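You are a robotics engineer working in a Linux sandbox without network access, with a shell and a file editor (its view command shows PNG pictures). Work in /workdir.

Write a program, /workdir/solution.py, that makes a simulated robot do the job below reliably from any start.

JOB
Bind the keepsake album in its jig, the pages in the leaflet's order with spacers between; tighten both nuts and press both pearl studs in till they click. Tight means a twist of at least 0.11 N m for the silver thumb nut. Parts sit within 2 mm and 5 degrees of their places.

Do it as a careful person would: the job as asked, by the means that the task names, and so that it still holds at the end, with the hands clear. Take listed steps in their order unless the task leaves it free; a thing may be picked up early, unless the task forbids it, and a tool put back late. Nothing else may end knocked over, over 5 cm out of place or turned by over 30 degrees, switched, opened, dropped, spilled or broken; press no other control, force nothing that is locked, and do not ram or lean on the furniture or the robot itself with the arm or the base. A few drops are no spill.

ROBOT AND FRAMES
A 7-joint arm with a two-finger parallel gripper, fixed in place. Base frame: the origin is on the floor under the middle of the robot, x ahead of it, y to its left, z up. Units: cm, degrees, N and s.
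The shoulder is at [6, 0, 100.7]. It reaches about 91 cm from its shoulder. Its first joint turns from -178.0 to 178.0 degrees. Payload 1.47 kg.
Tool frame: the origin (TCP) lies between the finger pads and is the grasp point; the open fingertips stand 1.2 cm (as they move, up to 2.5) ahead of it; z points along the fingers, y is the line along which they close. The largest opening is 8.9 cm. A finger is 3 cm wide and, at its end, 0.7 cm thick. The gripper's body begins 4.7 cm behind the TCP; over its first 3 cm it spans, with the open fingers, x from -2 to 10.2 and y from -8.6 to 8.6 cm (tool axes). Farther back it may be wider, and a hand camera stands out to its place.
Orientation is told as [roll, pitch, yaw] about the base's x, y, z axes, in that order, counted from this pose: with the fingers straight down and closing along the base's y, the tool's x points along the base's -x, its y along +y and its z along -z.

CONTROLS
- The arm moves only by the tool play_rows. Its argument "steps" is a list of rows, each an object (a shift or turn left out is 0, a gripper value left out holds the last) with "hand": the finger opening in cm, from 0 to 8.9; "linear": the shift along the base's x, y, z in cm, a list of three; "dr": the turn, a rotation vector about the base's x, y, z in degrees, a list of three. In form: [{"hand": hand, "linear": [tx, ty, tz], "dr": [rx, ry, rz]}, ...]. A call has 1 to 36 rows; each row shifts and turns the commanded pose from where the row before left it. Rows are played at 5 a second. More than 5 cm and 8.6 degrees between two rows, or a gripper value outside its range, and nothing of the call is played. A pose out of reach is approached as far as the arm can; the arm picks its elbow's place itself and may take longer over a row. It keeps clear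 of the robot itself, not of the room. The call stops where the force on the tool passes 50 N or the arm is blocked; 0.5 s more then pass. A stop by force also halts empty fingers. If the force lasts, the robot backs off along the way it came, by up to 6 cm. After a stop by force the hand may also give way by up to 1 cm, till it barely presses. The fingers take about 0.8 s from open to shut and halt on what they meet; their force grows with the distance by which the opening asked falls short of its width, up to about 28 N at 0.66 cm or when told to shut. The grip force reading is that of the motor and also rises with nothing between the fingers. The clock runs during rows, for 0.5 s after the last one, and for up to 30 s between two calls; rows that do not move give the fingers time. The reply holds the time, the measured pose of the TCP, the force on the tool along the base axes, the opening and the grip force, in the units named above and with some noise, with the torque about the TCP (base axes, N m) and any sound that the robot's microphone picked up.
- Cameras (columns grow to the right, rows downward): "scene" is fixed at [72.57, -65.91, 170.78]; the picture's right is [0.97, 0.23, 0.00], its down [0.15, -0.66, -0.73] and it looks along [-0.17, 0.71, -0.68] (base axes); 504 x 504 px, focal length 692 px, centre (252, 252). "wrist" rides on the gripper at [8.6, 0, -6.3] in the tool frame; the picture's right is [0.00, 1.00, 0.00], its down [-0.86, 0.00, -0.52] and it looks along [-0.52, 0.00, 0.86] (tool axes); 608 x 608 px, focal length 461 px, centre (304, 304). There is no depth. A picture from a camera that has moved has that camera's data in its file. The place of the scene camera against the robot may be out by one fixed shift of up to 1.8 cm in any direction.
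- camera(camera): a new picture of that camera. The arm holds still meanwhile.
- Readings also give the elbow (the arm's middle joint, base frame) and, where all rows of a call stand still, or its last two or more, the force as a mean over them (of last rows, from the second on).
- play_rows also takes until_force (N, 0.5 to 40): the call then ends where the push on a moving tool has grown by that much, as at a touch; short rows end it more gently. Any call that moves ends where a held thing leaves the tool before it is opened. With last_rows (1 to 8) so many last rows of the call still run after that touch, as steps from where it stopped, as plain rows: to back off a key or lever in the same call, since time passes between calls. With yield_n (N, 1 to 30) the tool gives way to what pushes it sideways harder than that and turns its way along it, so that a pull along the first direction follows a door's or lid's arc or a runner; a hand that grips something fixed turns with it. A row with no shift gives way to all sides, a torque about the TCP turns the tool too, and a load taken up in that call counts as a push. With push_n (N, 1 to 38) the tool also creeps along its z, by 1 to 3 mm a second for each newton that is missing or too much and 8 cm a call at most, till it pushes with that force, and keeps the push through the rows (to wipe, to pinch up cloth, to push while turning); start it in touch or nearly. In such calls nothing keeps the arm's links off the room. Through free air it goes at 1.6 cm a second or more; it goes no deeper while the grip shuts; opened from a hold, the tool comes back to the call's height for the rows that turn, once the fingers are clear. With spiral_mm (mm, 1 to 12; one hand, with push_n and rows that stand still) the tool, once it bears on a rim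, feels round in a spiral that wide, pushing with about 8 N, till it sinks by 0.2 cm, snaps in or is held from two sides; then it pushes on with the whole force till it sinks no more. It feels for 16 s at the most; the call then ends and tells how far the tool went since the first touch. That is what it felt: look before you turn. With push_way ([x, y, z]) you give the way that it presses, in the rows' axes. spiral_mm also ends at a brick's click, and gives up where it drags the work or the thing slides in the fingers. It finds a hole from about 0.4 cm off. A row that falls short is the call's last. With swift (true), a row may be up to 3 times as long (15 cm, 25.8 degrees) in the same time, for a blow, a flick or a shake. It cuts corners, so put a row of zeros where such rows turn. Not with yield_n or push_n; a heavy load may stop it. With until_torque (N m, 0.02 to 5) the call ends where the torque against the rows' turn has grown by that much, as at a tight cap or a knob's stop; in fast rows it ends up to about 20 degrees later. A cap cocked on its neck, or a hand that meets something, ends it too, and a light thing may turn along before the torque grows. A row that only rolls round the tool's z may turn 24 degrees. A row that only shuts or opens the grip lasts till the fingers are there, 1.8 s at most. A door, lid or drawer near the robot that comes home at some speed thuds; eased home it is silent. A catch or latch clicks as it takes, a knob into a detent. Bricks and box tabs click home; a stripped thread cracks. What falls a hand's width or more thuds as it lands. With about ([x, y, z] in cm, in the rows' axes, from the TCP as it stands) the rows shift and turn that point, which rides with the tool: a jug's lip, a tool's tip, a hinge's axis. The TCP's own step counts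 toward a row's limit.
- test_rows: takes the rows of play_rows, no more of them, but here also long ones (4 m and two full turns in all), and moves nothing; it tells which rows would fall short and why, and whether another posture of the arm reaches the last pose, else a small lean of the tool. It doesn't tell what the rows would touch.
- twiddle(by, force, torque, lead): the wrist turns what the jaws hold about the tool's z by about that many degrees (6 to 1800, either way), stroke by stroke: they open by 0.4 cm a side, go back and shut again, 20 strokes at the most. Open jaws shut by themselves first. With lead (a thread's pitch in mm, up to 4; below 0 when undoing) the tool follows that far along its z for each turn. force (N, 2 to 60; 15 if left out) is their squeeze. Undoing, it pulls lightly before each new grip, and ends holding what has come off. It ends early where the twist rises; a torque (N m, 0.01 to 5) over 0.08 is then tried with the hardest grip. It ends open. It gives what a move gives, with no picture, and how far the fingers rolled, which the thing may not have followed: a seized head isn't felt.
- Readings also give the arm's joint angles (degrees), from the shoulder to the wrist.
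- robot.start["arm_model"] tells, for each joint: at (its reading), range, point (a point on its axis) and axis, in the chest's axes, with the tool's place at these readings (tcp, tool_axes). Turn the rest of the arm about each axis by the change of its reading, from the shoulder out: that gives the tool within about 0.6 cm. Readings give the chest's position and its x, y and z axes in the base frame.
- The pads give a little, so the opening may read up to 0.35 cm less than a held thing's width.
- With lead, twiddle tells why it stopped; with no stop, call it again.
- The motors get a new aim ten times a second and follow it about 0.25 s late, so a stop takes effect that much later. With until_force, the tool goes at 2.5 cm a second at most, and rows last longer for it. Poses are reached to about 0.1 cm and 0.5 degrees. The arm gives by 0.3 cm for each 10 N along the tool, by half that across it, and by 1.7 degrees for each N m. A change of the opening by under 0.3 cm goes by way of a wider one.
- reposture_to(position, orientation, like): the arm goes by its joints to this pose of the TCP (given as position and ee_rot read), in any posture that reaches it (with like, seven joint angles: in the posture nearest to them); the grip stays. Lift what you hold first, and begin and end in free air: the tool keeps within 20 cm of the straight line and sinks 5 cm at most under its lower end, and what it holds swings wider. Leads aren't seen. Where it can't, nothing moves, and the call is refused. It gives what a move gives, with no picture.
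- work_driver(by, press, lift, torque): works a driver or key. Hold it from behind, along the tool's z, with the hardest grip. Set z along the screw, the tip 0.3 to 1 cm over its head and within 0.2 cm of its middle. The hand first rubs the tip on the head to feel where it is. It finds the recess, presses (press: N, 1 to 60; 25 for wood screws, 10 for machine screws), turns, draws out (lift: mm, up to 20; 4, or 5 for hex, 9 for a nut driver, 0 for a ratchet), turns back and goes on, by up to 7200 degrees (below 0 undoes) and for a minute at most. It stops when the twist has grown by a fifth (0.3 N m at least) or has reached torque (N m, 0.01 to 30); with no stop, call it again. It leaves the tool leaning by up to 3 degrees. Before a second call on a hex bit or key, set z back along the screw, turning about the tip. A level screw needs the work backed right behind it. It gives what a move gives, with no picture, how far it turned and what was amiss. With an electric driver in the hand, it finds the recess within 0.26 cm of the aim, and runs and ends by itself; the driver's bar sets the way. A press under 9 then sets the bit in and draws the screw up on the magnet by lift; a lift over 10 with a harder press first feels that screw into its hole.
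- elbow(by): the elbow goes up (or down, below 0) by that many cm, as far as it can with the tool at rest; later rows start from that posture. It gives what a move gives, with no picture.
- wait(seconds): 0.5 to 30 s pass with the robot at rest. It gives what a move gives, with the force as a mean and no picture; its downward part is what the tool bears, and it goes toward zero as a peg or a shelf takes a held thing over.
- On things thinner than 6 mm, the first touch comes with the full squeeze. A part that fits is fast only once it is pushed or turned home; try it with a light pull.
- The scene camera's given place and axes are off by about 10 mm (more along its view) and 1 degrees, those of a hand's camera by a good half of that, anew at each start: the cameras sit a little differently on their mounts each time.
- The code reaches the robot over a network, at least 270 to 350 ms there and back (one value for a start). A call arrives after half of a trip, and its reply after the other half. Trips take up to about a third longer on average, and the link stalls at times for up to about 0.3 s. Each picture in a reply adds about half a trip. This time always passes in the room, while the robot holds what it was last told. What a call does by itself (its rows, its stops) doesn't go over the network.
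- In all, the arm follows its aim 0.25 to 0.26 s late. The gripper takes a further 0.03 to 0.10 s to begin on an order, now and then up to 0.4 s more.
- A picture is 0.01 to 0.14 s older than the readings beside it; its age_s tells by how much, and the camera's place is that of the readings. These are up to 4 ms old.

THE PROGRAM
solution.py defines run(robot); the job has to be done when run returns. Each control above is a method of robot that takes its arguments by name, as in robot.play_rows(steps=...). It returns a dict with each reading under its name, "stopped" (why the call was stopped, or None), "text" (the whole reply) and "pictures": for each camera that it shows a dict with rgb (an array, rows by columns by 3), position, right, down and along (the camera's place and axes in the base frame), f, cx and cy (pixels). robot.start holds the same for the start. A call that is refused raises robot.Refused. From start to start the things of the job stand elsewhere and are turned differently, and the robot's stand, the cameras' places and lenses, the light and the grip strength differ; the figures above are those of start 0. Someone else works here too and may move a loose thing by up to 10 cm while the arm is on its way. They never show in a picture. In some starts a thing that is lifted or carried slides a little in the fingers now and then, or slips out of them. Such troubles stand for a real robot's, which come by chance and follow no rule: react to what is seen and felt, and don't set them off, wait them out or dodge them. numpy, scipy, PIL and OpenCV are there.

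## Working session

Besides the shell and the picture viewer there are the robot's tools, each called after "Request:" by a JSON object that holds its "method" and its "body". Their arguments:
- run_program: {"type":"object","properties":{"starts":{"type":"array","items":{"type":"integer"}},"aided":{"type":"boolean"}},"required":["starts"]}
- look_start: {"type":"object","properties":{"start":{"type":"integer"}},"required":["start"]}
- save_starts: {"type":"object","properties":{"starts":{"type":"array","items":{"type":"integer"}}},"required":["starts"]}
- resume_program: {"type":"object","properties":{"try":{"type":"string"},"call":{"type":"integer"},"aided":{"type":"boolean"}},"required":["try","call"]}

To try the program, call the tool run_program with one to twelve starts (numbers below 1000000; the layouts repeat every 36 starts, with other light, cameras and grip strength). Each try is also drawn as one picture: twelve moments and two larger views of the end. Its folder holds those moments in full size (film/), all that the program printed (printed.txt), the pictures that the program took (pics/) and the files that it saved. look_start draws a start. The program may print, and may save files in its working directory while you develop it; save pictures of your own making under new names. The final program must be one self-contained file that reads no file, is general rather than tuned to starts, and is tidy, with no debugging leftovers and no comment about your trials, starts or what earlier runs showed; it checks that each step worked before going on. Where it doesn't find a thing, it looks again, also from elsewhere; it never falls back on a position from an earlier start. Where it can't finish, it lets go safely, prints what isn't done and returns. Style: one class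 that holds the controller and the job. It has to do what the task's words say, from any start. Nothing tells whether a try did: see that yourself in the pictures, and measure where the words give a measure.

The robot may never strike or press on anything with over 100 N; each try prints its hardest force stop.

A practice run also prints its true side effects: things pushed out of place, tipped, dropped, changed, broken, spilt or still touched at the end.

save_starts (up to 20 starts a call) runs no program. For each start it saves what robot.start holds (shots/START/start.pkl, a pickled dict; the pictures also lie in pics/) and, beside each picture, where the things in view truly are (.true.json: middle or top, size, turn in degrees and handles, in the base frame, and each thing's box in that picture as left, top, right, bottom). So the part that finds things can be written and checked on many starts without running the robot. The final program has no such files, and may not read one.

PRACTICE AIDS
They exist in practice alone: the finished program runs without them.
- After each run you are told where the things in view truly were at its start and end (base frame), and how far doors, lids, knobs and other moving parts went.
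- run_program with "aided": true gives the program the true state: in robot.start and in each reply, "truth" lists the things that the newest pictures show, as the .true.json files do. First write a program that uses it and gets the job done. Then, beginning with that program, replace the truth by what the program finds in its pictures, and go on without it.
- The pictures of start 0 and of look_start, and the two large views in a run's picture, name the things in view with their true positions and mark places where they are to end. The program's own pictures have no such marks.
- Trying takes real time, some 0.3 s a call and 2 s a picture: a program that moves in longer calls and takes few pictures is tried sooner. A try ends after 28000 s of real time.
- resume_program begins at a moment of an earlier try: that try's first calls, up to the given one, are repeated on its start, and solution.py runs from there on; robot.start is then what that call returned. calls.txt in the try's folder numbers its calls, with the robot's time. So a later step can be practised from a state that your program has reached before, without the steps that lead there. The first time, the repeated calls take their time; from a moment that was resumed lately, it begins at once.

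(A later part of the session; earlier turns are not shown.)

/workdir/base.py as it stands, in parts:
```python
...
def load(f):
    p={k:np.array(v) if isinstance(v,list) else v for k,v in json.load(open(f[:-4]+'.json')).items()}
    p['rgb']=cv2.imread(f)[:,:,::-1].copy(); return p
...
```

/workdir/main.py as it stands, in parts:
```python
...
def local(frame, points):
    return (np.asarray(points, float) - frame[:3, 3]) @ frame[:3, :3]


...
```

View /workdir/runs/051_start1012/film.png

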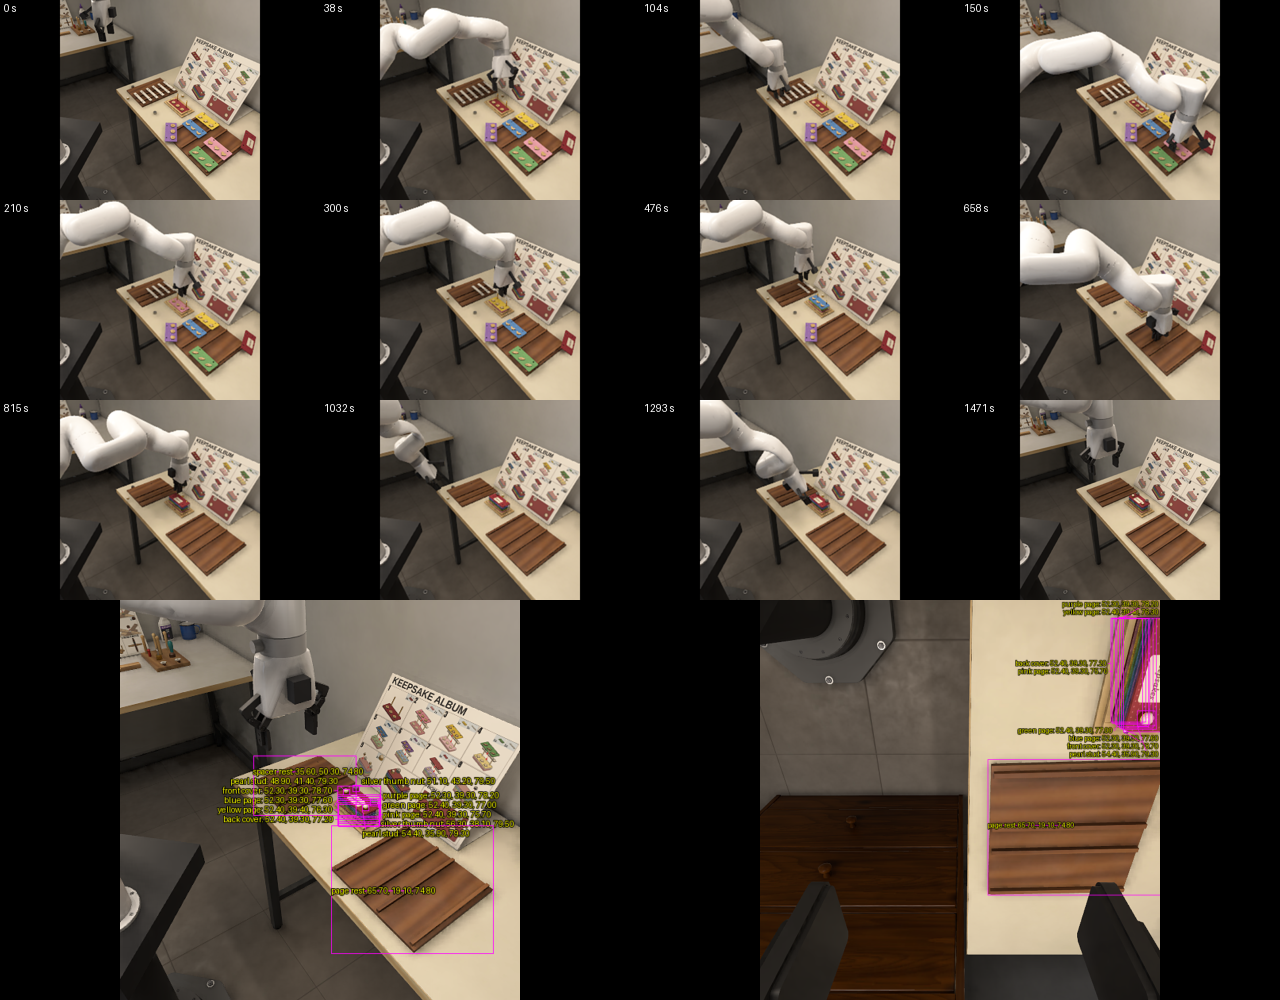

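```bash
cd /workdir; cat t22.py; grep -E "twiddle|view_album" runs/050_start243/log.txt | cut -c1-170; echo; grep -E "twiddle|view_album" runs/050_start244/log.txt | cut -c1-170; ls runs/051_start1012 runs/051_start1012/film; grep -n twiddle runs/051_start1012/calls.txt runs/051_start1021/calls.txt | cut -c1-250
```

```text
from dev import *
import glob,sys
for r in sys.argv[1:]:
    fs=sorted(glob.glob(f'runs/{r}/v*.pkl')); last={}
    for f in fs[-14:]:
        d=pickle.load(open(f,'rb'))
        for t in d['truth']:
            p=local(d['jig'],t['centre'])
            if abs(p[0])<6 and abs(p[1])<4: last[(t['name'],t.get('id',round(p[2]/0.3) if 'spacer' in t['name'] else np.sign(p[0]) if t['name'][0] in 'sp' and 'page' not in t['name'] else 0))]=(p,t)
    print(r)
    for k,(p,t) in sorted(last.items(),key=lambda kv:kv[1][0][2]): print('  ',k[0][:12],p,'yaw',round(t['yaw']-bearing(d['jig'][:3,0]),1),'tilt',t['tilt'])
print(t)
625 v55 view_album: [0.08 0.21 4.98] yaw -0.1 tilt [-0.1 -0.5]
755 twiddle [-3.51  1.91  8.23] fingers rolled: 1100.0 | strokes: 7
823 twiddle [-3.48  1.92  8.09] fingers rolled: 1080.0 | strokes: 7
857 twiddle [-3.55  1.93  8.08] fingers rolled: 184.0 | strokes: 4 | stopped: the twist at the wrist rose to the torque asked for
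878 v64 view_album: [-0.05  0.18  4.92] yaw 0.1 tilt [-3.2 -0.7]
1008 twiddle [3.62 1.97 7.95] fingers rolled: 1110.0 | strokes: 7
1074 twiddle [3.58 1.97 7.82] fingers rolled: 807.0 | strokes: 7 | stopped: the twist at the wrist rose to the torque asked for
1100 twiddle [-3.55  2.18  7.9 ] fingers rolled: 22.0 | strokes: 2 | stopped: the twist at the wrist rose to the torque asked for
1125 twiddle [3.64 2.07 7.78] fingers rolled: 2.0 | strokes: 2 | stopped: the twist at the wrist rose to the torque asked for
1140 v73 view_album: [-0.06  0.06  4.94] yaw -0.2 tilt [-0.2 -0.6]
1227 v82 view_album: [-0.01  0.11  4.93] yaw -0.5 tilt [-0.3 -0.6]
1303 v90 view_album: [-0.01  0.08  4.94] yaw -0.5 tilt [-0.2 -0.5]

743 v61 view_album: [0.03 0.13 4.9 ] yaw 0.2 tilt [ 0.3 -0.3]
875 twiddle [-3.68  2.03  8.11] fingers rolled: 1110.0 | strokes: 7
954 twiddle [-3.51  2.02  7.98] fingers rolled: 1080.0 | strokes: 8
974 twiddle [-3.51  2.02  7.98] fingers rolled: 17.0 | strokes: 2 | stopped: the twist at the wrist rose to the torque asked for
990 v72 view_album: [-0.02  0.17  4.94] yaw -0.0 tilt [-3.  -0.6]
1128 twiddle [3.58 1.93 7.99] fingers rolled: 1110.0 | strokes: 7
1205 twiddle [3.61 1.96 7.82] fingers rolled: 1045.0 | strokes: 8 | stopped: the twist at the wrist rose to the torque asked for
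1233 twiddle [-3.55  2.03  7.83] fingers rolled: 2.0 | strokes: 2 | stopped: the twist at the wrist rose to the torque asked for
1258 twiddle [3.61 2.15 7.89] fingers rolled: 11.0 | strokes: 2 | stopped: the twist at the wrist rose to the torque asked for
1272 v81 view_album: [-0.11  0.13  4.95] yaw -0.7 tilt [-3.  -0.6]
1350 v90 view_album: [-0.1   0.11  4.92] yaw -0.6 tilt [-3.2 -0.6]
1430 v98 view_album: [-0.05  0.1   4.93] yaw -0.4 tilt [-2.9 -0.6]
runs/051_start1012:
calls.txt
film
film.png
pics
printed.txt
solution.py

runs/051_start1012/film:
00_0s.png
01_38s.png
02_104s.png
03_150s.png
04_210s.png
05_300s.png
06_476s.png
07_658s.png
08_815s.png
09_1032s.png
10_1293s.png
11_1471s.png
runs/051_start1012/calls.txt:388:388 910.8 s twiddle
runs/051_start1012/calls.txt:389:389 979.3 s twiddle
runs/051_start1012/calls.txt:390:390 1012.9 s twiddle
runs/051_start1012/calls.txt:437:437 1161.3 s twiddle
runs/051_start1012/calls.txt:438:438 1226.4 s twiddle
runs/051_start1012/calls.txt:445:445 1254.7 s twiddle
runs/051_start1012/calls.txt:452:452 1281.0 s twiddle
runs/051_start1021/calls.txt:332:332 773.4 s twiddle
runs/051_start1021/calls.txt:333:333 841.2 s twiddle
runs/051_start1021/calls.txt:334:334 875.6 s twiddle
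runs/051_start1021/calls.txt:383:383 1027.5 s twiddle
runs/051_start1021/calls.txt:384:384 1093.0 s twiddle
runs/051_start1021/calls.txt:391:391 1121.9 s twiddle
runs/051_start1021/calls.txt:398:398 1147.6 s twiddle
```

```bash
cd /workdir; cat > t54.py <<'E'
from dev import *
import glob,sys
for r in sys.argv[1:]:
    fs=sorted(glob.glob(f'runs/{r}/v*.pkl')); print(r); prev=None
    for f in fs[-45:]:
        d=pickle.load(open(f,'rb')); row=[]
        for t in d['truth']:
            p=local(d['jig'],t['centre'])
            if abs(p[0])<6 and abs(p[1])<4 and p[2]<6.3 and 'spacer' not in t['name']: row.append((t['centre'][2],t['name'][:3],t['tilt'],round(t['yaw']) if 'nut' in t['name'] else ''))
        s=' '.join(f'{n}:{z}/{ti}/{y}' for z,n,ti,y in sorted(row,key=lambda x:x[0]))
        if s!=prev and len(row)>5: print(f[-8:-4],s); prev=s
print(t)
E
python t54.py 050_start243 050_start244 | cut -c1-260
```

```text
050_start243
v052 pin:75.7/0/ yel:76.3/0/ gre:76.9/0/ blu:77.6/0/ pur:78.2/0/ fro:78.7/0/
v062 pin:75.7/0/ yel:76.3/0/ gre:77.0/1/ blu:77.6/2/ pur:78.2/2/ fro:78.7/3/ sil:79.4/0/-126
v071 pin:75.7/0/ yel:76.3/0/ gre:77.0/0/ blu:77.6/0/ pur:78.2/0/ fro:78.7/0/ sil:79.5/0/43 sil:79.5/0/-126
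v078 pin:75.7/0/ yel:76.3/0/ gre:77.0/0/ blu:77.6/0/ pur:78.2/0/ fro:78.7/0/ sil:79.5/0/43 sil:79.5/0/-126 pea:79.7/5/
v079 pin:75.7/0/ yel:76.3/0/ gre:77.0/0/ blu:77.6/0/ pur:78.2/0/ fro:78.7/0/ sil:79.5/0/43 sil:79.5/0/-126 pea:80.0/5/
v080 pin:75.7/0/ yel:76.3/0/ gre:77.0/0/ blu:77.6/0/ pur:78.2/0/ fro:78.7/0/ pea:79.3/0/ sil:79.5/0/43 sil:79.5/0/-126
v087 pin:75.7/0/ yel:76.3/0/ gre:77.0/0/ blu:77.6/0/ pur:78.2/0/ fro:78.7/0/ pea:79.3/0/ sil:79.5/0/43 sil:79.5/0/-126 pea:79.7/2/
v088 pin:75.7/0/ yel:76.3/0/ gre:77.0/0/ blu:77.6/0/ pur:78.2/0/ fro:78.7/0/ pea:79.3/0/ sil:79.5/0/43 sil:79.5/0/-126 pea:79.9/2/
v089 pin:75.7/0/ yel:76.3/0/ gre:77.0/0/ blu:77.6/0/ pur:78.2/0/ fro:78.7/0/ pea:79.3/0/ pea:79.3/0/ sil:79.5/0/43 sil:79.5/0/-126
050_start244
v057 pin:75.7/0/ yel:76.3/0/ gre:76.9/0/ bac:77.2/0/ blu:77.6/0/ pur:78.2/0/
v058 pin:75.7/0/ yel:76.3/0/ gre:76.9/0/ bac:77.2/0/ blu:77.6/0/ pur:78.2/0/ fro:78.7/0/
v063 pin:75.7/0/ yel:76.3/0/ gre:76.9/0/ blu:77.6/0/ pur:78.2/0/ fro:78.7/0/
v064 pin:75.7/0/ yel:76.3/0/ gre:76.9/0/ bac:77.2/0/ blu:77.6/0/ pur:78.2/0/ fro:78.7/0/
v068 pin:75.7/0/ yel:76.3/0/ gre:76.9/0/ bac:77.2/0/ blu:77.6/0/ pur:78.2/0/ fro:78.7/0/ sil:80.2/1/-32
v069 pin:75.7/0/ yel:76.3/0/ gre:76.9/0/ bac:77.2/0/ blu:77.6/0/ pur:78.2/0/ fro:78.7/0/
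v070 pin:75.7/0/ yel:76.3/0/ gre:77.0/1/ bac:77.2/0/ blu:77.6/2/ pur:78.2/2/ fro:78.7/3/ sil:79.4/0/-119
v073 pin:75.7/0/ yel:76.3/0/ gre:77.0/1/ blu:77.6/2/ pur:78.2/2/ fro:78.7/3/ sil:79.4/0/-119
v079 pin:75.7/0/ yel:76.3/0/ gre:77.0/1/ blu:77.6/2/ pur:78.2/2/ fro:78.7/3/ sil:79.4/0/-136 sil:79.4/0/137
v082 pin:75.7/0/ yel:76.3/0/ gre:77.0/1/ bac:77.2/0/ blu:77.6/2/ pur:78.2/2/ fro:78.7/3/ sil:79.4/0/-136
v083 pin:75.7/0/ yel:76.3/0/ gre:77.0/1/ blu:77.6/2/ pur:78.2/2/ fro:78.7/3/ sil:79.4/0/-136
v085 pin:75.7/0/ yel:76.3/0/ gre:77.0/1/ blu:77.6/2/ pur:78.2/2/ fro:78.7/3/ sil:79.4/0/-136 sil:79.4/0/137
v086 pin:75.7/0/ yel:76.3/0/ gre:77.0/1/ blu:77.6/2/ pur:78.2/2/ fro:78.7/3/ sil:79.4/0/-136 sil:79.4/0/137 pea:79.7/2/
v087 pin:75.7/0/ yel:76.3/0/ gre:77.0/1/ blu:77.6/2/ pur:78.2/2/ fro:78.7/3/ sil:79.4/0/-136 sil:79.4/0/137 pea:80.0/2/
v088 pin:75.7/0/ yel:76.3/0/ gre:77.0/1/ blu:77.6/2/ pur:78.2/2/ fro:78.7/3/ sil:79.4/0/-136 sil:79.4/0/137 pea:79.4/3/
v091 pin:75.7/0/ yel:76.3/0/ gre:77.0/1/ blu:77.6/2/ pur:78.2/2/ fro:78.7/3/ sil:79.4/0/-136 pea:79.4/3/
v094 pin:75.7/0/ yel:76.3/0/ gre:77.0/1/ blu:77.6/2/ pur:78.2/2/ fro:78.7/3/ sil:79.4/0/-136 sil:79.4/0/137 pea:79.4/3/
v095 pin:75.7/0/ yel:76.3/0/ gre:77.0/1/ blu:77.6/2/ pur:78.2/2/ fro:78.7/3/ sil:79.4/0/-136 sil:79.4/0/137 pea:79.4/3/ pea:79.7/2/
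v096 pin:75.7/0/ yel:76.3/0/ gre:77.0/1/ blu:77.6/2/ pur:78.2/2/ fro:78.7/3/ sil:79.4/0/-136 sil:79.4/0/137 pea:79.4/3/ pea:80.0/2/
v097 pin:75.7/0/ yel:76.3/0/ gre:77.0/1/ blu:77.6/2/ pur:78.2/2/ fro:78.7/3/ sil:79.4/0/-136 pea:79.4/3/ sil:79.4/0/137 pea:79.4/3/
{'name': 'pearl stud', 'centre': [52.5, 23.8, 79.4], 'size': [1.5, 1.5, 1.5], 'yaw': 38.0, 'tilt': 3, 'foot_top_z': [78.6, 80.2]}
```

```bash
cd /workdir; cat > t55.py <<'E'
from dev import *
import glob,sys
for r in sorted(glob.glob('runs/04[5-9]*')+glob.glob('runs/050*')+sum([glob.glob(f'runs/{a}*') for a in sys.argv[1:]],[])):
    fs=sorted(glob.glob(f'{r}/v*.pkl')); last={}
    for f in fs[-8:]:
        d=pickle.load(open(f,'rb'))
        for t in d['truth']:
            p=local(d['jig'],t['centre'])
            if abs(p[0])<6 and abs(p[1])<4 and t['name'] in('front cover','purple page','back cover'): last[t['name']]=t['tilt']
            if abs(p[0])<6 and abs(p[1])<4 and 'spacer' in t['name']: last['sp']=max(last.get('sp',0),t['tilt'])
    va=[l for l in open(r+'/log.txt') if 'view_album' in l]
    print(r[5:],list(sorted(last.items())),va[-1].strip()[-45:] if va else '')
E
python t55.py | cut -c1-200; python - <<'E'
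import re
print(open('/workdir/dev.py').read()[:3800])
E
```

```text
045_start1003 [('purple page', 4), ('sp', 176)] 
045_start1004 [('back cover', 0), ('front cover', 3), ('purple page', 2), ('sp', 2)] [-0.07  0.09  4.95] yaw -0.3 tilt [-3.4 -0.6]
045_start213 [('front cover', 3), ('purple page', 2), ('sp', 3)] [-0.09  0.12  5.  ] yaw -0.6 tilt [-3.  -0.1]
045_start215 [('front cover', 3), ('purple page', 2), ('sp', 3)] [-0.07  0.15  4.98] yaw -0.1 tilt [-3.3 -1. ]
045_start220 [('front cover', 3), ('purple page', 2), ('sp', 3)] [-0.02  0.14  4.94] yaw -0.7 tilt [-3.6 -0.2]
045_start221 [('front cover', 3), ('purple page', 3), ('sp', 3)] [-0.03  0.14  4.92] yaw -0.1 tilt [-3.7  0.1]
046_start222 [('front cover', 3), ('purple page', 3), ('sp', 3)]  [-0.05  0.24  4.94] yaw 0.0 tilt [-3.6 -0.1]
046_start223 [('purple page', 27), ('sp', 0)] 
046_start224 [('sp', 0)] 
046_start225 [('front cover', 3), ('purple page', 2), ('sp', 3)] [-0.05  0.16  5.  ] yaw -0.2 tilt [-2.7 -0.6]
047_start226 [('front cover', 3), ('purple page', 3), ('sp', 3)]  [-0.    0.13  4.94] yaw 0.1 tilt [-3.1  0.4]
047_start227 [('front cover', 3), ('purple page', 3), ('sp', 3)]  [-0.01  0.17  4.97] yaw 0.2 tilt [-3.8  0.1]
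047_start228 [('front cover', 3), ('purple page', 3), ('sp', 3)] [-0.04  0.17  4.9 ] yaw -0.2 tilt [-3.7 -0. ]
047_start229 [('front cover', 3), ('purple page', 3), ('sp', 3)] [-0.07  0.15  4.88] yaw -0.5 tilt [-3.5 -0.4]
047_start230 [('front cover', 3), ('purple page', 2), ('sp', 3)]  [-0.05  0.17  4.97] yaw 0.2 tilt [-3.9  0.6]
047_start231 [('front cover', 3), ('purple page', 3), ('sp', 3)] m: [0.02 0.1  4.85] yaw -0.1 tilt [-3.5 -0.3]
047_start232 [('front cover', 3), ('purple page', 2), ('sp', 3)] [-0.07  0.07  4.88] yaw -0.1 tilt [-3.   0.2]
047_start233 [('front cover', 3), ('purple page', 3), ('sp', 3)] [-0.02  0.17  4.89] yaw -0.0 tilt [-2.8 -0.2]
047_start234 [('front cover', 3), ('purple page', 3), ('sp', 3)] [-0.1   0.23  5.02] yaw -0.0 tilt [-2.6  0.2]
047_start235 [('front cover', 3), ('purple page', 2), ('sp', 3)]  [-0.02  0.14  4.97] yaw 0.3 tilt [-2.9  0. ]
047_start247 [('front cover', 3), ('purple page', 3), ('sp', 3)] [-0.03  0.1   4.93] yaw -0.3 tilt [-3.   0.8]
047_start248 [('front cover', 3), ('purple page', 3), ('sp', 3)] [-0.07  0.11  4.94] yaw -0.1 tilt [-3.6 -0.4]
048_start228 [('front cover', 3), ('purple page', 3), ('sp', 3)] m: [0.01 0.16 4.92] yaw -0.4 tilt [-3.9 -0.4]
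048_start234 [('front cover', 3), ('purple page', 3), ('sp', 3)]  [-0.07  0.17  4.97] yaw 0.2 tilt [-3.1 -0.1]
049_start223 [('front cover', 3), ('purple page', 2), ('sp', 2)]  [-0.02  0.21  4.92] yaw 0.1 tilt [-3.3 -0.6]
049_start224 [('front cover', 3), ('purple page', 2), ('sp', 2)] um: [0.   0.14 4.96] yaw 0.1 tilt [-2.9  0.4]
049_start225 [('front cover', 3), ('purple page', 2), ('sp', 3)] [-0.    0.12  4.96] yaw -0.3 tilt [-3.  -0.3]
049_start236 [('front cover', 3), ('purple page', 2), ('sp', 3)] [-0.05  0.23  4.9 ] yaw -0.5 tilt [-3.8 -0.6]
050_start237 [('front cover', 3), ('purple page', 3), ('sp', 3)] [-0.03  0.16  4.95] yaw -0.1 tilt [-3.6 -0. ]
050_start238 [('front cover', 3), ('purple page', 2), ('sp', 3)] m: [0.01 0.15 4.95] yaw -0.2 tilt [-3.2 -0.3]
050_start239 [('front cover', 3), ('purple page', 3), ('sp', 3)] [-0.05  0.11  4.89] yaw -0.2 tilt [-3.4  0.3]
050_start240 [('front cover', 3), ('purple page', 3), ('sp', 3)]  [-0.09  0.16  4.94] yaw 0.4 tilt [-3.  -0.4]
050_start241 [('front cover', 3), ('purple page', 3), ('sp', 3)] [-0.01  0.19  5.01] yaw -0.1 tilt [-3.  -0.1]
050_start242 [('front cover', 3), ('purple page', 3), ('sp', 3)] [-0.05  0.11  4.85] yaw -0.0 tilt [-3.1  0.4]
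050_start243 [('front cover', 0), ('purple page', 0), ('sp', 0)] [-0.01  0.08  4.94] yaw -0.5 tilt [-0.2 -0.5]
050_start244 [('front cover', 3), ('purple page', 2), ('sp', 3)] [-0.05  0.1   4.93] yaw -0.4 tilt [-2.9 -0.6]
050_start245 [('front cover', 3), ('purple page', 3), ('sp', 3)] [-0.09  0.23  4.89] yaw -0.4 tilt [-3.6  0.2]
050_start246 [('front cover', 3), ('purple page', 3), ('sp', 3)]  [-0.03  0.18  4.87] yaw 0.6 tilt [-4.2 -0.1]
050_start249 [('front cover', 3), ('purple page', 3), ('sp', 3)]  [-0.01  0.17  4.97] yaw 0.0 tilt [-3.5 -0.2]
050_start250 [('front cover', 3), ('purple page', 3), ('sp', 180)] [-0.07  0.11  4.96] yaw -0.3 tilt [-3.2  0.3]
import sys, pickle, copy; sys.path.insert(0,'/workdir')
from main import *
np.set_printoptions(precision=2,suppress=True,linewidth=220)
def say(m):
    for n in ('steps.txt','log.txt'):
        with open(n,'a') as f: print(m,file=f)
class Dev(AlbumBinder):
    verbose=True
    def play(s,path,**k):
        r=super().play(path,**k); l=s.reading
        g=path[-1] if len(path) else s.tool
        with open('log.txt','a') as f: print(f"{l['t']:.0f} play",s.tool[:3,3] if s.jig is None else local(s.jig,s.tool[:3,3]),'lag',local(s.aim,s.tool[:3,3]) if not r else '',turn_between(g,s.tool).round(1),(r or '')[:40],'F',l['ft_force'],'o',l['opening'],np.round(l['joint angles']).astype(int),file=f)
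        return r
    def note(s,r,aim=None):
        if r.get('heard'): say(f"{r.get('t')} HEARD {r['heard']}")
        return super().note(r,aim)
    def snap(s):
        r=s.listen(s.robot.camera(camera='wrist')); v=s.hand_view(r['pictures']['wrist']); s.n=getattr(s,'n',0)+1; s.truth=r.get('truth',[])
        pickle.dump(dict(truth=s.truth,f=v.focal,centre=v.centre,parts=[(p.kind.name,p.frame,p.done) for p in s.parts],held=s.held and (s.held.kind.name,s.held.grip),rgb=v.rgb.astype(np.uint8),tool=v.tool,opening=s.reading['opening'],mount=s.mount,jig=s.jig,tint=s.tint,fixtures=s.fixtures),open(f'v{s.n:03d}.pkl','wb')); return v
def loadview(f):
    d=pickle.load(open(f,'rb')); b=AlbumBinder(Record(start=dict(ee_rot=[0,0,0],position=[0,0,0],opening=d['opening'],stopped=None,pictures=dict(wrist=dict(right=X,down=Y,along=Z,position=Z)))))
    b.tool=d['tool']; b.mount=d['mount']; b.jig=d['jig']; b.tint=d['tint']; b.fixtures=d.get('fixtures',{})
    if b.jig is not None: b.table=b.jig[2,3]
    b.truth=d.get('truth',[]); b.parts=[Record(kind=KINDS[n],frame=F,done=dn,doubt=0,grip=None) for n,F,dn in d.get('parts',[])]; b.d=d
    cx,cy=d.get('centre',np.array([303.5,303.5]))+0.5
    return b,b.hand_view(dict(rgb=d['rgb'],f=d.get('f',460.7),cx=cx,cy=cy))
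def sv(n,im): cv2.imwrite(f'/workdir/v/{n}.png',np.clip(im,0,255).astype(np.uint8)[:,:,::-1])
def quickstart(c):
    c.verbose=False; c.find_jig(); print('cal',c.jig[:3,3],bearing(c.jig[:3,0]),(np.linalg.inv(CAMERA_MOUNT)@c.mount)[:3,3])

def desc(F,J=None):
    if J is not None: F=np.linalg.inv(J)@F
    return f"{F[:3,3]} yaw {bearing(F[:3,0]):.1f} tilt {(F[:3,:3].T@swing(Z,F[:3,2]))[:2].round(1)}"
KINDS={k.name:k for k in list(globals().values())+PAGES if isinstance(k,Record) and hasattr(k,'name')}
def saving(c,names=('survey','stack','fasten','press_stud')):
    def wrap(name):
        base=getattr(c,name)
        def f(*a,**k):
            r=base(*a,**k)
            if name!='survey' or not a:
                c.note(c.robot.wait(seconds=0.5),c.aim); c.k=getattr(c,'k',0)+1; save(c,f's{c.k}')
            return r
        setattr(c,name,f)
    for n in names:
        if hasattr(c,n): wrap(n)
    _twiddle(c)
def _twiddle(c):
    base=c.robot.twiddle
    def f(**k):
        r=base(**k); say(f"{r['t']:.0f} twiddle {local(c.jig,r['position'])} {extra(r)[-170:]}"); return r
    c.robot.twiddle=f
def save(c,name):
    """keep the controller's state, to go on with resume_program"""
    d={k:v for k,v in vars(c).items() if k not in('robot','reading') and not callable(v)}
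    pickle.dump(d,open(name+'.state','wb')); print('SAVED',name,'t',c.reading['t'])
def restore(robot,path):
    r=robot.wait(seconds=0.5); c=Dev(Record(start=r)); c.robot=robot; d=pickle.load(open('/workdir/runs/'+path+'.state','rb')); vars(c).update(d)
    for p in c.parts: p.kind=KINDS[p.kind.name]
    c.note(r,d['aim']); return c
def extra(r):
    keys=('t:','position','ee_rot','ft_force','wrist_torque','opening','grasp_force','joint angles','elbow','chest','mean force')
    return ' | '.join(l for l in r['text'].split('\n') if not l.startswi
```

```bash
cd /workdir; grep -n twiddle runs/050_start243/calls.txt runs/050_start244/calls.txt; awk '$1>=955 && $1<=1010' runs/050_start243/log.txt | cut -c1-170 | tail -22; cat > solution.py <<'E'
import numpy as np
def show(robot,tag):
    r=robot.camera(camera='scene')
    print(tag,r['t'],r['position'],' '.join(f"{t['name'][:3]}:{t['centre'][2]}/{t.get('tilt')}/{t['yaw'] if 'nut' in t['name'] else ''}" for t in r['truth'] if t['name'][:3] in('fro','sil','pur','gre','blu')))
    r=robot.camera(camera='wrist')
    print('    ',' '.join(f"{t['name'][:3]}:{t['centre'][2]}/{t.get('tilt')}/{t['yaw'] if 'nut' in t['name'] else ''}" for t in r['truth'] if t['name'][:3] in('fro','sil','pur','gre','blu')))
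def run(robot):
    show(robot,'start')
    for k in range(18):
        r=robot.twiddle(by=150,force=15,torque=0.17,lead=0.8)
        show(robot,f"{r.get('fingers rolled')} {r['stopped']}")
        if r['stopped']: break
    print([k for k in r])
E
```

```text
runs/050_start243/calls.txt:333:333 754.9 s twiddle
runs/050_start243/calls.txt:334:334 823.2 s twiddle
runs/050_start243/calls.txt:335:335 857.4 s twiddle
runs/050_start243/calls.txt:384:384 1008.5 s twiddle
runs/050_start243/calls.txt:385:385 1073.5 s twiddle
runs/050_start243/calls.txt:392:392 1100.4 s twiddle
runs/050_start243/calls.txt:399:399 1124.6 s twiddle
runs/050_start244/calls.txt:382:382 875.2 s twiddle
runs/050_start244/calls.txt:383:383 954.0 s twiddle
runs/050_start244/calls.txt:384:384 974.5 s twiddle
runs/050_start244/calls.txt:427:427 1128.1 s twiddle
runs/050_start244/calls.txt:428:428 1205.3 s twiddle
runs/050_start244/calls.txt:435:435 1233.1 s twiddle
runs/050_start244/calls.txt:442:442 1257.8 s twiddle
1008 twiddle [3.62 1.97 7.95] fingers rolled: 1110.0 | strokes: 7
```

Request:
{"method": "resume_program", "body": {"try": "050_start243", "call": 383, "aided": true}}

```text
start 243: the program crashed; ended at 947 s after 1 calls; force stops 0; side effects: none; picture: runs/052_start243/film.png
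truly, at the start (base frame, cm): spacer strip middle [26.3, 31.5, 75.8], turned -48.0 degrees; pink page middle [69.4, 2.4, 75.9], turned -45.0 degrees; spacer strip middle [29.3, 34.2, 75.8], turned -48.0 degrees; yellow page middle [65.4, 17.7, 75.9], turned -45.0 degrees; spacer strip middle [32.2, 36.9, 75.8], turned -48.0 degrees; green page middle [63.6, -3.5, 75.9], turned -45.0 degrees; spacer strip middle [35.2, 39.5, 75.8], turned -48.0 degrees; blue page middle [59.7, 11.9, 75.9], turned -45.0 degrees; spacer strip middle [38.2, 42.2, 75.8], turned -48.0 degrees; purple page middle [50.6, 7.7, 75.8], turned 141.0 degrees; spacer strip middle [41.2, 44.9, 75.8], turned -48.0 degrees; front cover middle [80.2, 9.4, 75.4], turned -135.0 degrees; silver thumb nut middle [44.9, 20.5, 74.5], turned 175.0 degrees; pearl stud middle [39.2, 24.8, 74.8], turned 120.0 degrees; silver thumb nut middle [43.7, 14.2, 74.5], turned 34.0 degrees; pearl stud middle [24.6, 51.1, 74.8], turned -158.0 degrees
truly, at the end (base frame, cm): spacer strip middle [50.2, 30.1, 75.2], turned -45.0 degrees; pink page middle [48.8, 28.7, 75.7], turned -45.0 degrees; spacer strip middle [50.2, 30.1, 75.8], turned -45.0 degrees; yellow page middle [48.9, 28.7, 76.3], turned -45.0 degrees; spacer strip middle [50.2, 30.1, 76.4], turned -45.0 degrees; green page middle [48.9, 28.7, 77.0], turned -45.0 degrees; spacer strip middle [50.2, 30.1, 77.0], turned -45.0 degrees; blue page middle [48.8, 28.8, 77.6], turned -45.0 degrees; spacer strip middle [50.2, 30.1, 77.6], turned -45.0 degrees; purple page middle [48.8, 28.8, 78.2], turned -45.0 degrees; spacer strip middle [50.2, 30.1, 78.2], turned -45.0 degrees; front cover middle [48.8, 28.8, 78.7], turned -45.0 degrees; silver thumb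 nut middle [52.7, 27.5, 79.9], turned 146.0 degrees; pearl stud middle [39.2, 24.8, 74.8], turned 120.0 degrees; silver thumb nut middle [47.6, 32.6, 79.4], turned -126.0 degrees; pearl stud middle [24.6, 51.1, 74.8], turned -158.0 degrees
Traceback (most recent call last):
  File "solution.py", line 8, in run
    show(robot,'start')
    ~~~~^^^^^^^^^^^^^^^
  File "solution.py", line 4, in show
    print(tag,r['t'],r['position'],' '.join(f"{t['name'][:3]}:{t['centre'][2]}/{t.get('tilt')}/{t['yaw'] if 'nut' in t['name'] else ''}" for t in r['truth'] if t['name'][:3] in('fro','sil','pur','gre','blu')))
              ~^^^^^
KeyError: 't'
```

```bash
cd /workdir; cp solution.py exp1.py; cp fallback2.py solution.py
```

```text
(no output)
```

```bash
cd /workdir; sed -i "s/print(tag,r\['t'\],r\['position'\],/print(tag,/" exp1.py; sed -i "s/{r.get('fingers rolled')} {r\['stopped'\]}/{r.get('fingers rolled')} {r['stopped']} {r['position']}/" exp1.py; cp exp1.py solution.py
```

```text
(no output)
```

Request:
{"method": "resume_program", "body": {"try": "050_start243", "call": 383, "aided": true}}

```text
start 243: the program ran to its end; ended at 1229 s after 47 calls; force stops 0; side effects: none; picture: runs/053_start243/film.png
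truly, at the start (base frame, cm): spacer strip middle [26.3, 31.5, 75.8], turned -48.0 degrees; pink page middle [69.4, 2.4, 75.9], turned -45.0 degrees; spacer strip middle [29.3, 34.2, 75.8], turned -48.0 degrees; yellow page middle [65.4, 17.7, 75.9], turned -45.0 degrees; spacer strip middle [32.2, 36.9, 75.8], turned -48.0 degrees; green page middle [63.6, -3.5, 75.9], turned -45.0 degrees; spacer strip middle [35.2, 39.5, 75.8], turned -48.0 degrees; blue page middle [59.7, 11.9, 75.9], turned -45.0 degrees; spacer strip middle [38.2, 42.2, 75.8], turned -48.0 degrees; purple page middle [50.6, 7.7, 75.8], turned 141.0 degrees; spacer strip middle [41.2, 44.9, 75.8], turned -48.0 degrees; front cover middle [80.2, 9.4, 75.4], turned -135.0 degrees; silver thumb nut middle [44.9, 20.5, 74.5], turned 175.0 degrees; pearl stud middle [39.2, 24.8, 74.8], turned 120.0 degrees; silver thumb nut middle [43.7, 14.2, 74.5], turned 34.0 degrees; pearl stud middle [24.6, 51.1, 74.8], turned -158.0 degrees
truly, at the end (base frame, cm): spacer strip middle [50.2, 30.0, 75.2], turned -45.0 degrees; pink page middle [48.8, 28.7, 75.7], turned -45.0 degrees; spacer strip middle [50.1, 30.0, 75.8], turned -46.0 degrees; yellow page middle [48.8, 28.7, 76.3], turned -45.0 degrees; spacer strip middle [50.2, 30.0, 76.4], turned -45.0 degrees; green page middle [48.8, 28.7, 76.9], turned -45.0 degrees; spacer strip middle [50.1, 30.0, 77.0], turned -45.0 degrees; blue page middle [48.8, 28.7, 77.6], turned -45.0 degrees; spacer strip middle [50.1, 30.0, 77.6], turned -45.0 degrees; purple page middle [48.8, 28.7, 78.2], turned -46.0 degrees; spacer strip middle [50.1, 30.0, 78.2], turned -46.0 degrees; front cover middle [48.8, 28.7, 78.7], turned -46.0 degrees; silver thumb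 nut middle [52.7, 27.4, 79.4], turned 136.0 degrees; pearl stud middle [39.2, 24.8, 74.8], turned 120.0 degrees; silver thumb nut middle [47.6, 32.6, 79.4], turned -119.0 degrees; pearl stud middle [24.6, 51.1, 74.8], turned -158.0 degrees
ne [52.82, 27.49, 82.02] gre:77.0/1/ blu:77.6/2/ pur:78.2/2/ fro:78.7/3/ sil:79.7/0/119.0 sil:79.4/0/-127.0
     gre:77.0/1/ blu:77.6/2/ pur:78.2/2/ fro:78.7/3/ sil:79.7/0/119.0 sil:79.4/0/-127.0
150.0 None [52.73, 27.45, 82.0] gre:77.0/1/ blu:77.6/2/ pur:78.2/2/ fro:78.7/3/ sil:79.7/0/-30.0 sil:79.4/0/-126.0
     gre:77.0/1/ blu:77.6/2/ pur:78.2/2/ fro:78.7/3/ sil:79.7/0/-30.0 sil:79.4/0/-126.0
150.0 None [52.64, 27.37, 81.97] gre:77.0/1/ blu:77.6/2/ pur:78.2/2/ fro:78.7/3/ sil:79.6/0/-179.0 sil:79.4/0/-127.0
     gre:77.0/1/ blu:77.6/2/ pur:78.2/2/ fro:78.7/3/ sil:79.6/0/-179.0 sil:79.4/0/-127.0
150.0 None [52.67, 27.35, 81.94] gre:77.0/1/ blu:77.6/2/ pur:78.2/2/ fro:78.7/3/ sil:79.6/0/30.0 sil:79.4/0/-127.0
     gre:77.0/1/ blu:77.6/2/ pur:78.2/2/ fro:78.7/3/ sil:79.6/0/30.0 sil:79.4/0/-127.0
150.0 None [52.69, 27.32, 81.94] gre:77.0/1/ blu:77.6/2/ pur:78.2/2/ fro:78.7/3/ sil:79.6/0/-121.0 sil:79.4/0/-127.0
     gre:77.0/1/ blu:77.6/2/ pur:78.2/2/ fro:78.7/3/ sil:79.6/0/-121.0 sil:79.4/0/-127.0
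150.0 None [52.72, 27.46, 82.01] gre:77.0/1/ blu:77.6/2/ pur:78.2/2/ fro:78.7/3/ sil:79.5/0/90.0 sil:79.4/0/-127.0
     gre:77.0/1/ blu:77.6/2/ pur:78.2/2/ fro:78.7/3/ sil:79.5/0/90.0 sil:79.4/0/-127.0
150.0 None [52.78, 27.5, 81.96] gre:77.0/1/ blu:77.6/2/ pur:78.2/2/ fro:78.7/3/ sil:79.5/0/-59.0 sil:79.4/0/-126.0
     gre:77.0/1/ blu:77.6/2/ pur:78.2/2/ fro:78.7/3/ sil:79.5/0/-59.0 sil:79.4/0/-126.0
150.0 None [52.78, 27.53, 81.89] gre:77.0/1/ blu:77.6/2/ pur:78.2/2/ fro:78.7/3/ sil:79.5/0/152.0 sil:79.4/0/-126.0
     gre:77.0/1/ blu:77.6/2/ pur:78.2/2/ fro:78.7/3/ sil:79.5/0/152.0 sil:79.4/0/-126.0
150.0 None [52.74, 27.54, 81.89] gre:77.0/1/ blu:77.6/2/ pur:78.2/2/ fro:78.7/3/ sil:79.5/0/3.0 sil:79.4/0/-118.0
     gre:77.0/1/ blu:77.6/2/ pur:78.2/2/ fro:78.7/3/ sil:79.5/0/3.0 sil:79.4/0/-118.0
150.0 None [52.72, 27.57, 81.81] gre:77.0/1/ blu:77.6/2/ pur:78.2/2/ fro:78.7/3/ sil:79.4/0/-148.0 sil:79.4/0/-118.0
     gre:77.0/1/ blu:77.6/2/ pur:78.2/2/ fro:78.7/3/ sil:79.4/0/-148.0 sil:79.4/0/-118.0
102.0 the twist at the wrist rose to the torque asked for [52.6, 27.63, 81.84] gre:76.9/1/ blu:77.6/2/ pur:78.2/2/ fro:78.7/3/ sil:79.4/0/136.0 sil:79.4/0/-119.0
     gre:76.9/1/ blu:77.6/2/ pur:78.2/2/ fro:78.7/3/ sil:79.4/0/136.0 sil:79.4/0/-119.0
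['stopped', 'text', 't', 'position', 'ee_rot', 'ft_force', 'mean force', 'wrist_torque', 'opening', 'grasp_force', 'joint angles', 'elbow', 'chest position', 'chest axes', 'fingers rolled', 'strokes', 'truth', 'pictures']
```

```bash
cd /workdir; cp fallback2.py solution.py
```

```text
(no output)
```

```bash
cd /workdir; cat > t56.py <<'E'
from dev import *
import glob,sys
for r in sorted(sum([glob.glob(f'runs/{a}*') for a in sys.argv[1:]],[])):
    fs=sorted(glob.glob(f'{r}/v*.pkl')); seq={-1:[],1:[]}
    for f in fs[-50:]:
        d=pickle.load(open(f,'rb'))
        for t in d['truth']:
            p=local(d['jig'],t['centre'])
            if 'nut' in t['name'] and abs(abs(p[0])-3.6)<0.5 and abs(p[1]-1.9)<0.6 and t['centre'][2]<79.55:
                s=seq[int(np.sign(p[0]))]
                if not s or abs(s[-1][1]-t['yaw'])>1.5: s.append((f[-7:-4],round(t['yaw'])))
    print(r[5:],seq[-1],'|',seq[1],fs[-1][-7:-4])
E
python t56.py 047 050
```

```text
047_start226 [('061', 151), ('072', 149)] | [('072', -169)] 091
047_start227 [('074', 41), ('091', 44), ('092', 47), ('094', 49)] | [('074', -73), ('092', -69), ('095', -67)] 123
047_start228 [('064', 156), ('073', 149)] | [('073', -122)] 092
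047_start229 [('065', -159), ('074', -163)] | [('074', 92)] 093
047_start230 [('060', -26), ('073', -38)] | [('073', -102)] 104
047_start231 [('067', -80), ('069', -124), ('088', -138)] | [('088', -27)] 107
047_start232 [('064', -123), ('077', -120)] | [('077', -26)] 100
047_start233 [('061', 148), ('075', 101)] | [('075', -144)] 096
047_start234 [('062', -156), ('071', -160)] | [('071', 5)] 092
047_start235 [('066', 39)] | [('075', -1)] 094
047_start247 [('082', 113)] | [('082', 53)] 131
047_start248 [('070', -147), ('081', -169)] | [('081', 131)] 100
050_start237 [('061', 96), ('070', 92)] | [('070', -161)] 089
050_start238 [('060', 19), ('069', 37)] | [('069', -88)] 088
050_start239 [('061', -162), ('074', -166)] | [('074', 13)] 095
050_start240 [('061', 151), ('077', 119)] | [('077', 16)] 100
050_start241 [('071', -155)] | [('091', 32)] 118
050_start242 [('068', -2), ('079', -14), ('096', -12)] | [('079', 131)] 106
050_start243 [('062', -126)] | [('071', 43)] 090
050_start244 [('070', -119), ('079', -136)] | [('079', 137)] 098
050_start245 [('061', 44), ('081', -10)] | [('081', -177)] 100
050_start246 [('072', -43), ('092', -76)] | [('090', -92), ('092', -95)] 113
050_start249 [('061', -97), ('070', -104)] | [('070', -37)] 091
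050_start250 [('089', -164), ('095', -168)] | [('095', -92)] 138
```

```bash
cd /workdir; cat > exp2.py <<'E'
import numpy as np
def show(robot,tag):
    r=robot.camera(camera='wrist')
    print(tag,' '.join(f"{t['name'][:3]}:{t['centre'][2]}/{t.get('tilt')}/{t['yaw']}" for t in r['truth'] if t['name'][:3] in('fro','sil')))
def roll(robot,d):
    r=robot.play_rows(steps=[{'dr':[0,0,d/2]}]*2+[{}])
    tz=[r['wrist_torque'][2]]+[robot.wait(seconds=0.5)['wrist_torque'][2] for _ in range(2)]
    show(robot,f"{d} yaw {r['ee_rot'][2]} T {tz} o {r['opening']} {r.get('heard') or ''}")
def run(robot):
    for k in range(4):
        r=robot.twiddle(by=1800,force=15,torque=0.17,lead=0.8)
        show(robot,f"{r.get('fingers rolled')} {r['stopped']} {r['position']} j7 {r['joint angles'][6]}")
        if r['stopped']: break
    robot.play_rows(steps=[{'linear':[0,0,-0.1]},{'hand':0},{}])
    roll(robot,0)
    for k in range(8): roll(robot,10)
    for k in range(11): roll(robot,-10)
E
cp exp2.py solution.py
```

```text
(no output)
```

Request:
{"method": "resume_program", "body": {"try": "050_start243", "call": 383, "aided": true}}

```text
start 243: the program ran to its end; ended at 1197 s after 87 calls; force stops 0; side effects: album nut is still touched; picture: runs/054_start243/film.png
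truly, at the start (base frame, cm): spacer strip middle [26.3, 31.5, 75.8], turned -48.0 degrees; pink page middle [69.4, 2.4, 75.9], turned -45.0 degrees; spacer strip middle [29.3, 34.2, 75.8], turned -48.0 degrees; yellow page middle [65.4, 17.7, 75.9], turned -45.0 degrees; spacer strip middle [32.2, 36.9, 75.8], turned -48.0 degrees; green page middle [63.6, -3.5, 75.9], turned -45.0 degrees; spacer strip middle [35.2, 39.5, 75.8], turned -48.0 degrees; blue page middle [59.7, 11.9, 75.9], turned -45.0 degrees; spacer strip middle [38.2, 42.2, 75.8], turned -48.0 degrees; purple page middle [50.6, 7.7, 75.8], turned 141.0 degrees; spacer strip middle [41.2, 44.9, 75.8], turned -48.0 degrees; front cover middle [80.2, 9.4, 75.4], turned -135.0 degrees; silver thumb nut middle [44.9, 20.5, 74.5], turned 175.0 degrees; pearl stud middle [39.2, 24.8, 74.8], turned 120.0 degrees; silver thumb nut middle [43.7, 14.2, 74.5], turned 34.0 degrees; pearl stud middle [24.6, 51.1, 74.8], turned -158.0 degrees
truly, at the end (base frame, cm): pink page middle [48.8, 28.7, 75.7], turned -46.0 degrees; yellow page middle [48.8, 28.7, 76.3], turned -45.0 degrees; green page middle [48.8, 28.7, 76.9], turned -46.0 degrees; blue page middle [48.8, 28.7, 77.6], turned -46.0 degrees; purple page middle [48.8, 28.8, 78.2], turned -46.0 degrees; front cover middle [48.8, 28.8, 78.7], turned -46.0 degrees; silver thumb nut middle [52.7, 27.5, 79.4], turned 48.0 degrees; pearl stud middle [39.2, 24.8, 74.8], turned 120.0 degrees; silver thumb nut middle [47.6, 32.6, 79.4], turned -127.0 degrees; back cover middle [48.8, 28.7, 77.2], turned -46.0 degrees; album leaflet middle [65.0, 40.7, 87.3], turned -45.0 degrees; page rest middle [64.5, 7.1, 74.8], turned -45.0 degrees; spacer rest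 middle [31.6, 40.5, 74.8], turned -48.0 degrees; pencil case middle [95.5, 16.0, 77.0], turned -51.0 degrees
1110.0 None [52.65, 27.5, 81.92] j7 175.3 fro:78.7/3/-46.0 sil:79.6/0/122.0 sil:79.4/0/-127.0
1080.0 None [52.67, 27.43, 81.73] j7 175.6 fro:78.7/3/-46.0 sil:79.4/0/123.0 sil:79.4/0/-127.0
92.0 the twist at the wrist rose to the torque asked for [52.67, 27.47, 81.7] j7 115.4 fro:78.7/3/-45.0 sil:79.4/0/49.0 sil:79.4/0/-126.0
0 yaw 83.0 T [-0.01, 0.0, 0.01] o 1.69  fro:78.7/3/-45.0 sil:79.4/0/49.0 sil:79.4/0/-126.0
10 yaw 93.1 T [-0.01, -0.02, 0.0] o 1.69  fro:78.7/3/-45.0 sil:79.4/0/58.0 sil:79.4/0/-126.0
10 yaw 103.0 T [-0.03, 0.0, -0.01] o 1.69  fro:78.7/3/-45.0 sil:79.4/0/68.0 sil:79.4/0/-126.0
10 yaw 113.1 T [0.0, -0.03, 0.01] o 1.69  fro:78.7/3/-45.0 sil:79.4/0/78.0 sil:79.4/0/-126.0
10 yaw 123.0 T [-0.03, -0.02, -0.02] o 1.69  fro:78.7/3/-45.0 sil:79.4/0/88.0 sil:79.4/0/-126.0
10 yaw 133.0 T [-0.01, -0.02, 0.0] o 1.69  fro:78.7/3/-45.0 sil:79.4/0/98.0 sil:79.4/0/-126.0
10 yaw 143.1 T [0.03, -0.02, 0.02] o 1.69  fro:78.7/3/-45.0 sil:79.4/0/108.0 sil:79.4/0/-126.0
10 yaw 153.1 T [-0.02, 0.05, 0.06] o 1.69  fro:78.7/3/-45.0 sil:79.4/0/118.0 sil:79.4/0/-126.0
10 yaw 163.0 T [0.0, 0.0, -0.03] o 1.69  fro:78.7/3/-45.0 sil:79.4/0/128.0 sil:79.4/0/-126.0
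-10 yaw 153.1 T [-0.01, -0.02, -0.01] o 1.69  fro:78.7/3/-46.0 sil:79.4/0/118.0 sil:79.4/0/-127.0
-10 yaw 143.1 T [0.06, 0.03, -0.01] o 1.69  fro:78.7/3/-46.0 sil:79.4/0/108.0 sil:79.4/0/-127.0
-10 yaw 133.2 T [0.0, 0.0, 0.01] o 1.69  fro:78.7/3/-46.0 sil:79.4/0/98.0 sil:79.4/0/-127.0
-10 yaw 123.1 T [0.05, 0.02, 0.04] o 1.69  fro:78.7/3/-46.0 sil:79.4/0/88.0 sil:79.4/0/-127.0
-10 yaw 113.1 T [0.02, 0.0, 0.02] o 1.69  fro:78.7/3/-46.0 sil:79.4/0/78.0 sil:79.4/0/-127.0
-10 yaw 103.3 T [0.05, -0.02, 0.03] o 1.69  fro:78.7/3/-46.0 sil:79.4/0/68.0 sil:79.4/0/-127.0
-10 yaw 93.4 T [0.04, 0.02, 0.01] o 1.69  fro:78.7/3/-46.0 sil:79.4/0/58.0 sil:79.4/0/-127.0
-10 yaw 83.4 T [0.05, 0.07, 0.02] o 1.69  fro:78.7/3/-46.0 sil:79.4/0/49.0 sil:79.4/0/-127.0
-10 yaw 73.6 T [0.15, 0.15, 0.13] o 1.77  fro:78.7/3/-46.0 sil:79.4/0/48.0 sil:79.4/0/-127.0
-10 yaw 63.2 T [0.08, 0.03, 0.06] o 1.81  fro:78.7/3/-46.0 sil:79.4/0/48.0 sil:79.4/0/-127.0
-10 yaw 53.3 T [0.02, 0.03, -0.02] o 1.77  fro:78.7/3/-46.0 sil:79.4/0/48.0 sil:79.4/0/-127.0
```

```bash
cd /workdir; cp fallback2.py solution.py; cat runs/054*/printed.txt
```

```text
1110.0 None [52.65, 27.5, 81.92] j7 175.3 fro:78.7/3/-46.0 sil:79.6/0/122.0 sil:79.4/0/-127.0
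1080.0 None [52.67, 27.43, 81.73] j7 175.6 fro:78.7/3/-46.0 sil:79.4/0/123.0 sil:79.4/0/-127.0
92.0 the twist at the wrist rose to the torque asked for [52.67, 27.47, 81.7] j7 115.4 fro:78.7/3/-45.0 sil:79.4/0/49.0 sil:79.4/0/-126.0
0 yaw 83.0 T [-0.01, 0.0, 0.01] o 1.69  fro:78.7/3/-45.0 sil:79.4/0/49.0 sil:79.4/0/-126.0
10 yaw 93.1 T [-0.01, -0.02, 0.0] o 1.69  fro:78.7/3/-45.0 sil:79.4/0/58.0 sil:79.4/0/-126.0
10 yaw 103.0 T [-0.03, 0.0, -0.01] o 1.69  fro:78.7/3/-45.0 sil:79.4/0/68.0 sil:79.4/0/-126.0
10 yaw 113.1 T [0.0, -0.03, 0.01] o 1.69  fro:78.7/3/-45.0 sil:79.4/0/78.0 sil:79.4/0/-126.0
10 yaw 123.0 T [-0.03, -0.02, -0.02] o 1.69  fro:78.7/3/-45.0 sil:79.4/0/88.0 sil:79.4/0/-126.0
10 yaw 133.0 T [-0.01, -0.02, 0.0] o 1.69  fro:78.7/3/-45.0 sil:79.4/0/98.0 sil:79.4/0/-126.0
10 yaw 143.1 T [0.03, -0.02, 0.02] o 1.69  fro:78.7/3/-45.0 sil:79.4/0/108.0 sil:79.4/0/-126.0
10 yaw 153.1 T [-0.02, 0.05, 0.06] o 1.69  fro:78.7/3/-45.0 sil:79.4/0/118.0 sil:79.4/0/-126.0
10 yaw 163.0 T [0.0, 0.0, -0.03] o 1.69  fro:78.7/3/-45.0 sil:79.4/0/128.0 sil:79.4/0/-126.0
-10 yaw 153.1 T [-0.01, -0.02, -0.01] o 1.69  fro:78.7/3/-46.0 sil:79.4/0/118.0 sil:79.4/0/-127.0
-10 yaw 143.1 T [0.06, 0.03, -0.01] o 1.69  fro:78.7/3/-46.0 sil:79.4/0/108.0 sil:79.4/0/-127.0
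-10 yaw 133.2 T [0.0, 0.0, 0.01] o 1.69  fro:78.7/3/-46.0 sil:79.4/0/98.0 sil:79.4/0/-127.0
-10 yaw 123.1 T [0.05, 0.02, 0.04] o 1.69  fro:78.7/3/-46.0 sil:79.4/0/88.0 sil:79.4/0/-127.0
-10 yaw 113.1 T [0.02, 0.0, 0.02] o 1.69  fro:78.7/3/-46.0 sil:79.4/0/78.0 sil:79.4/0/-127.0
-10 yaw 103.3 T [0.05, -0.02, 0.03] o 1.69  fro:78.7/3/-46.0 sil:79.4/0/68.0 sil:79.4/0/-127.0
-10 yaw 93.4 T [0.04, 0.02, 0.01] o 1.69  fro:78.7/3/-46.0 sil:79.4/0/58.0 sil:79.4/0/-127.0
-10 yaw 83.4 T [0.05, 0.07, 0.02] o 1.69  fro:78.7/3/-46.0 sil:79.4/0/49.0 sil:79.4/0/-127.0
-10 yaw 73.6 T [0.15, 0.15, 0.13] o 1.77  fro:78.7/3/-46.0 sil:79.4/0/48.0 sil:79.4/0/-127.0
-10 yaw 63.2 T [0.08, 0.03, 0.06] o 1.81  fro:78.7/3/-46.0 sil:79.4/0/48.0 sil:79.4/0/-127.0
-10 yaw 53.3 T [0.02, 0.03, -0.02] o 1.77  fro:78.7/3/-46.0 sil:79.4/0/48.0 sil:79.4/0/-127.0
```

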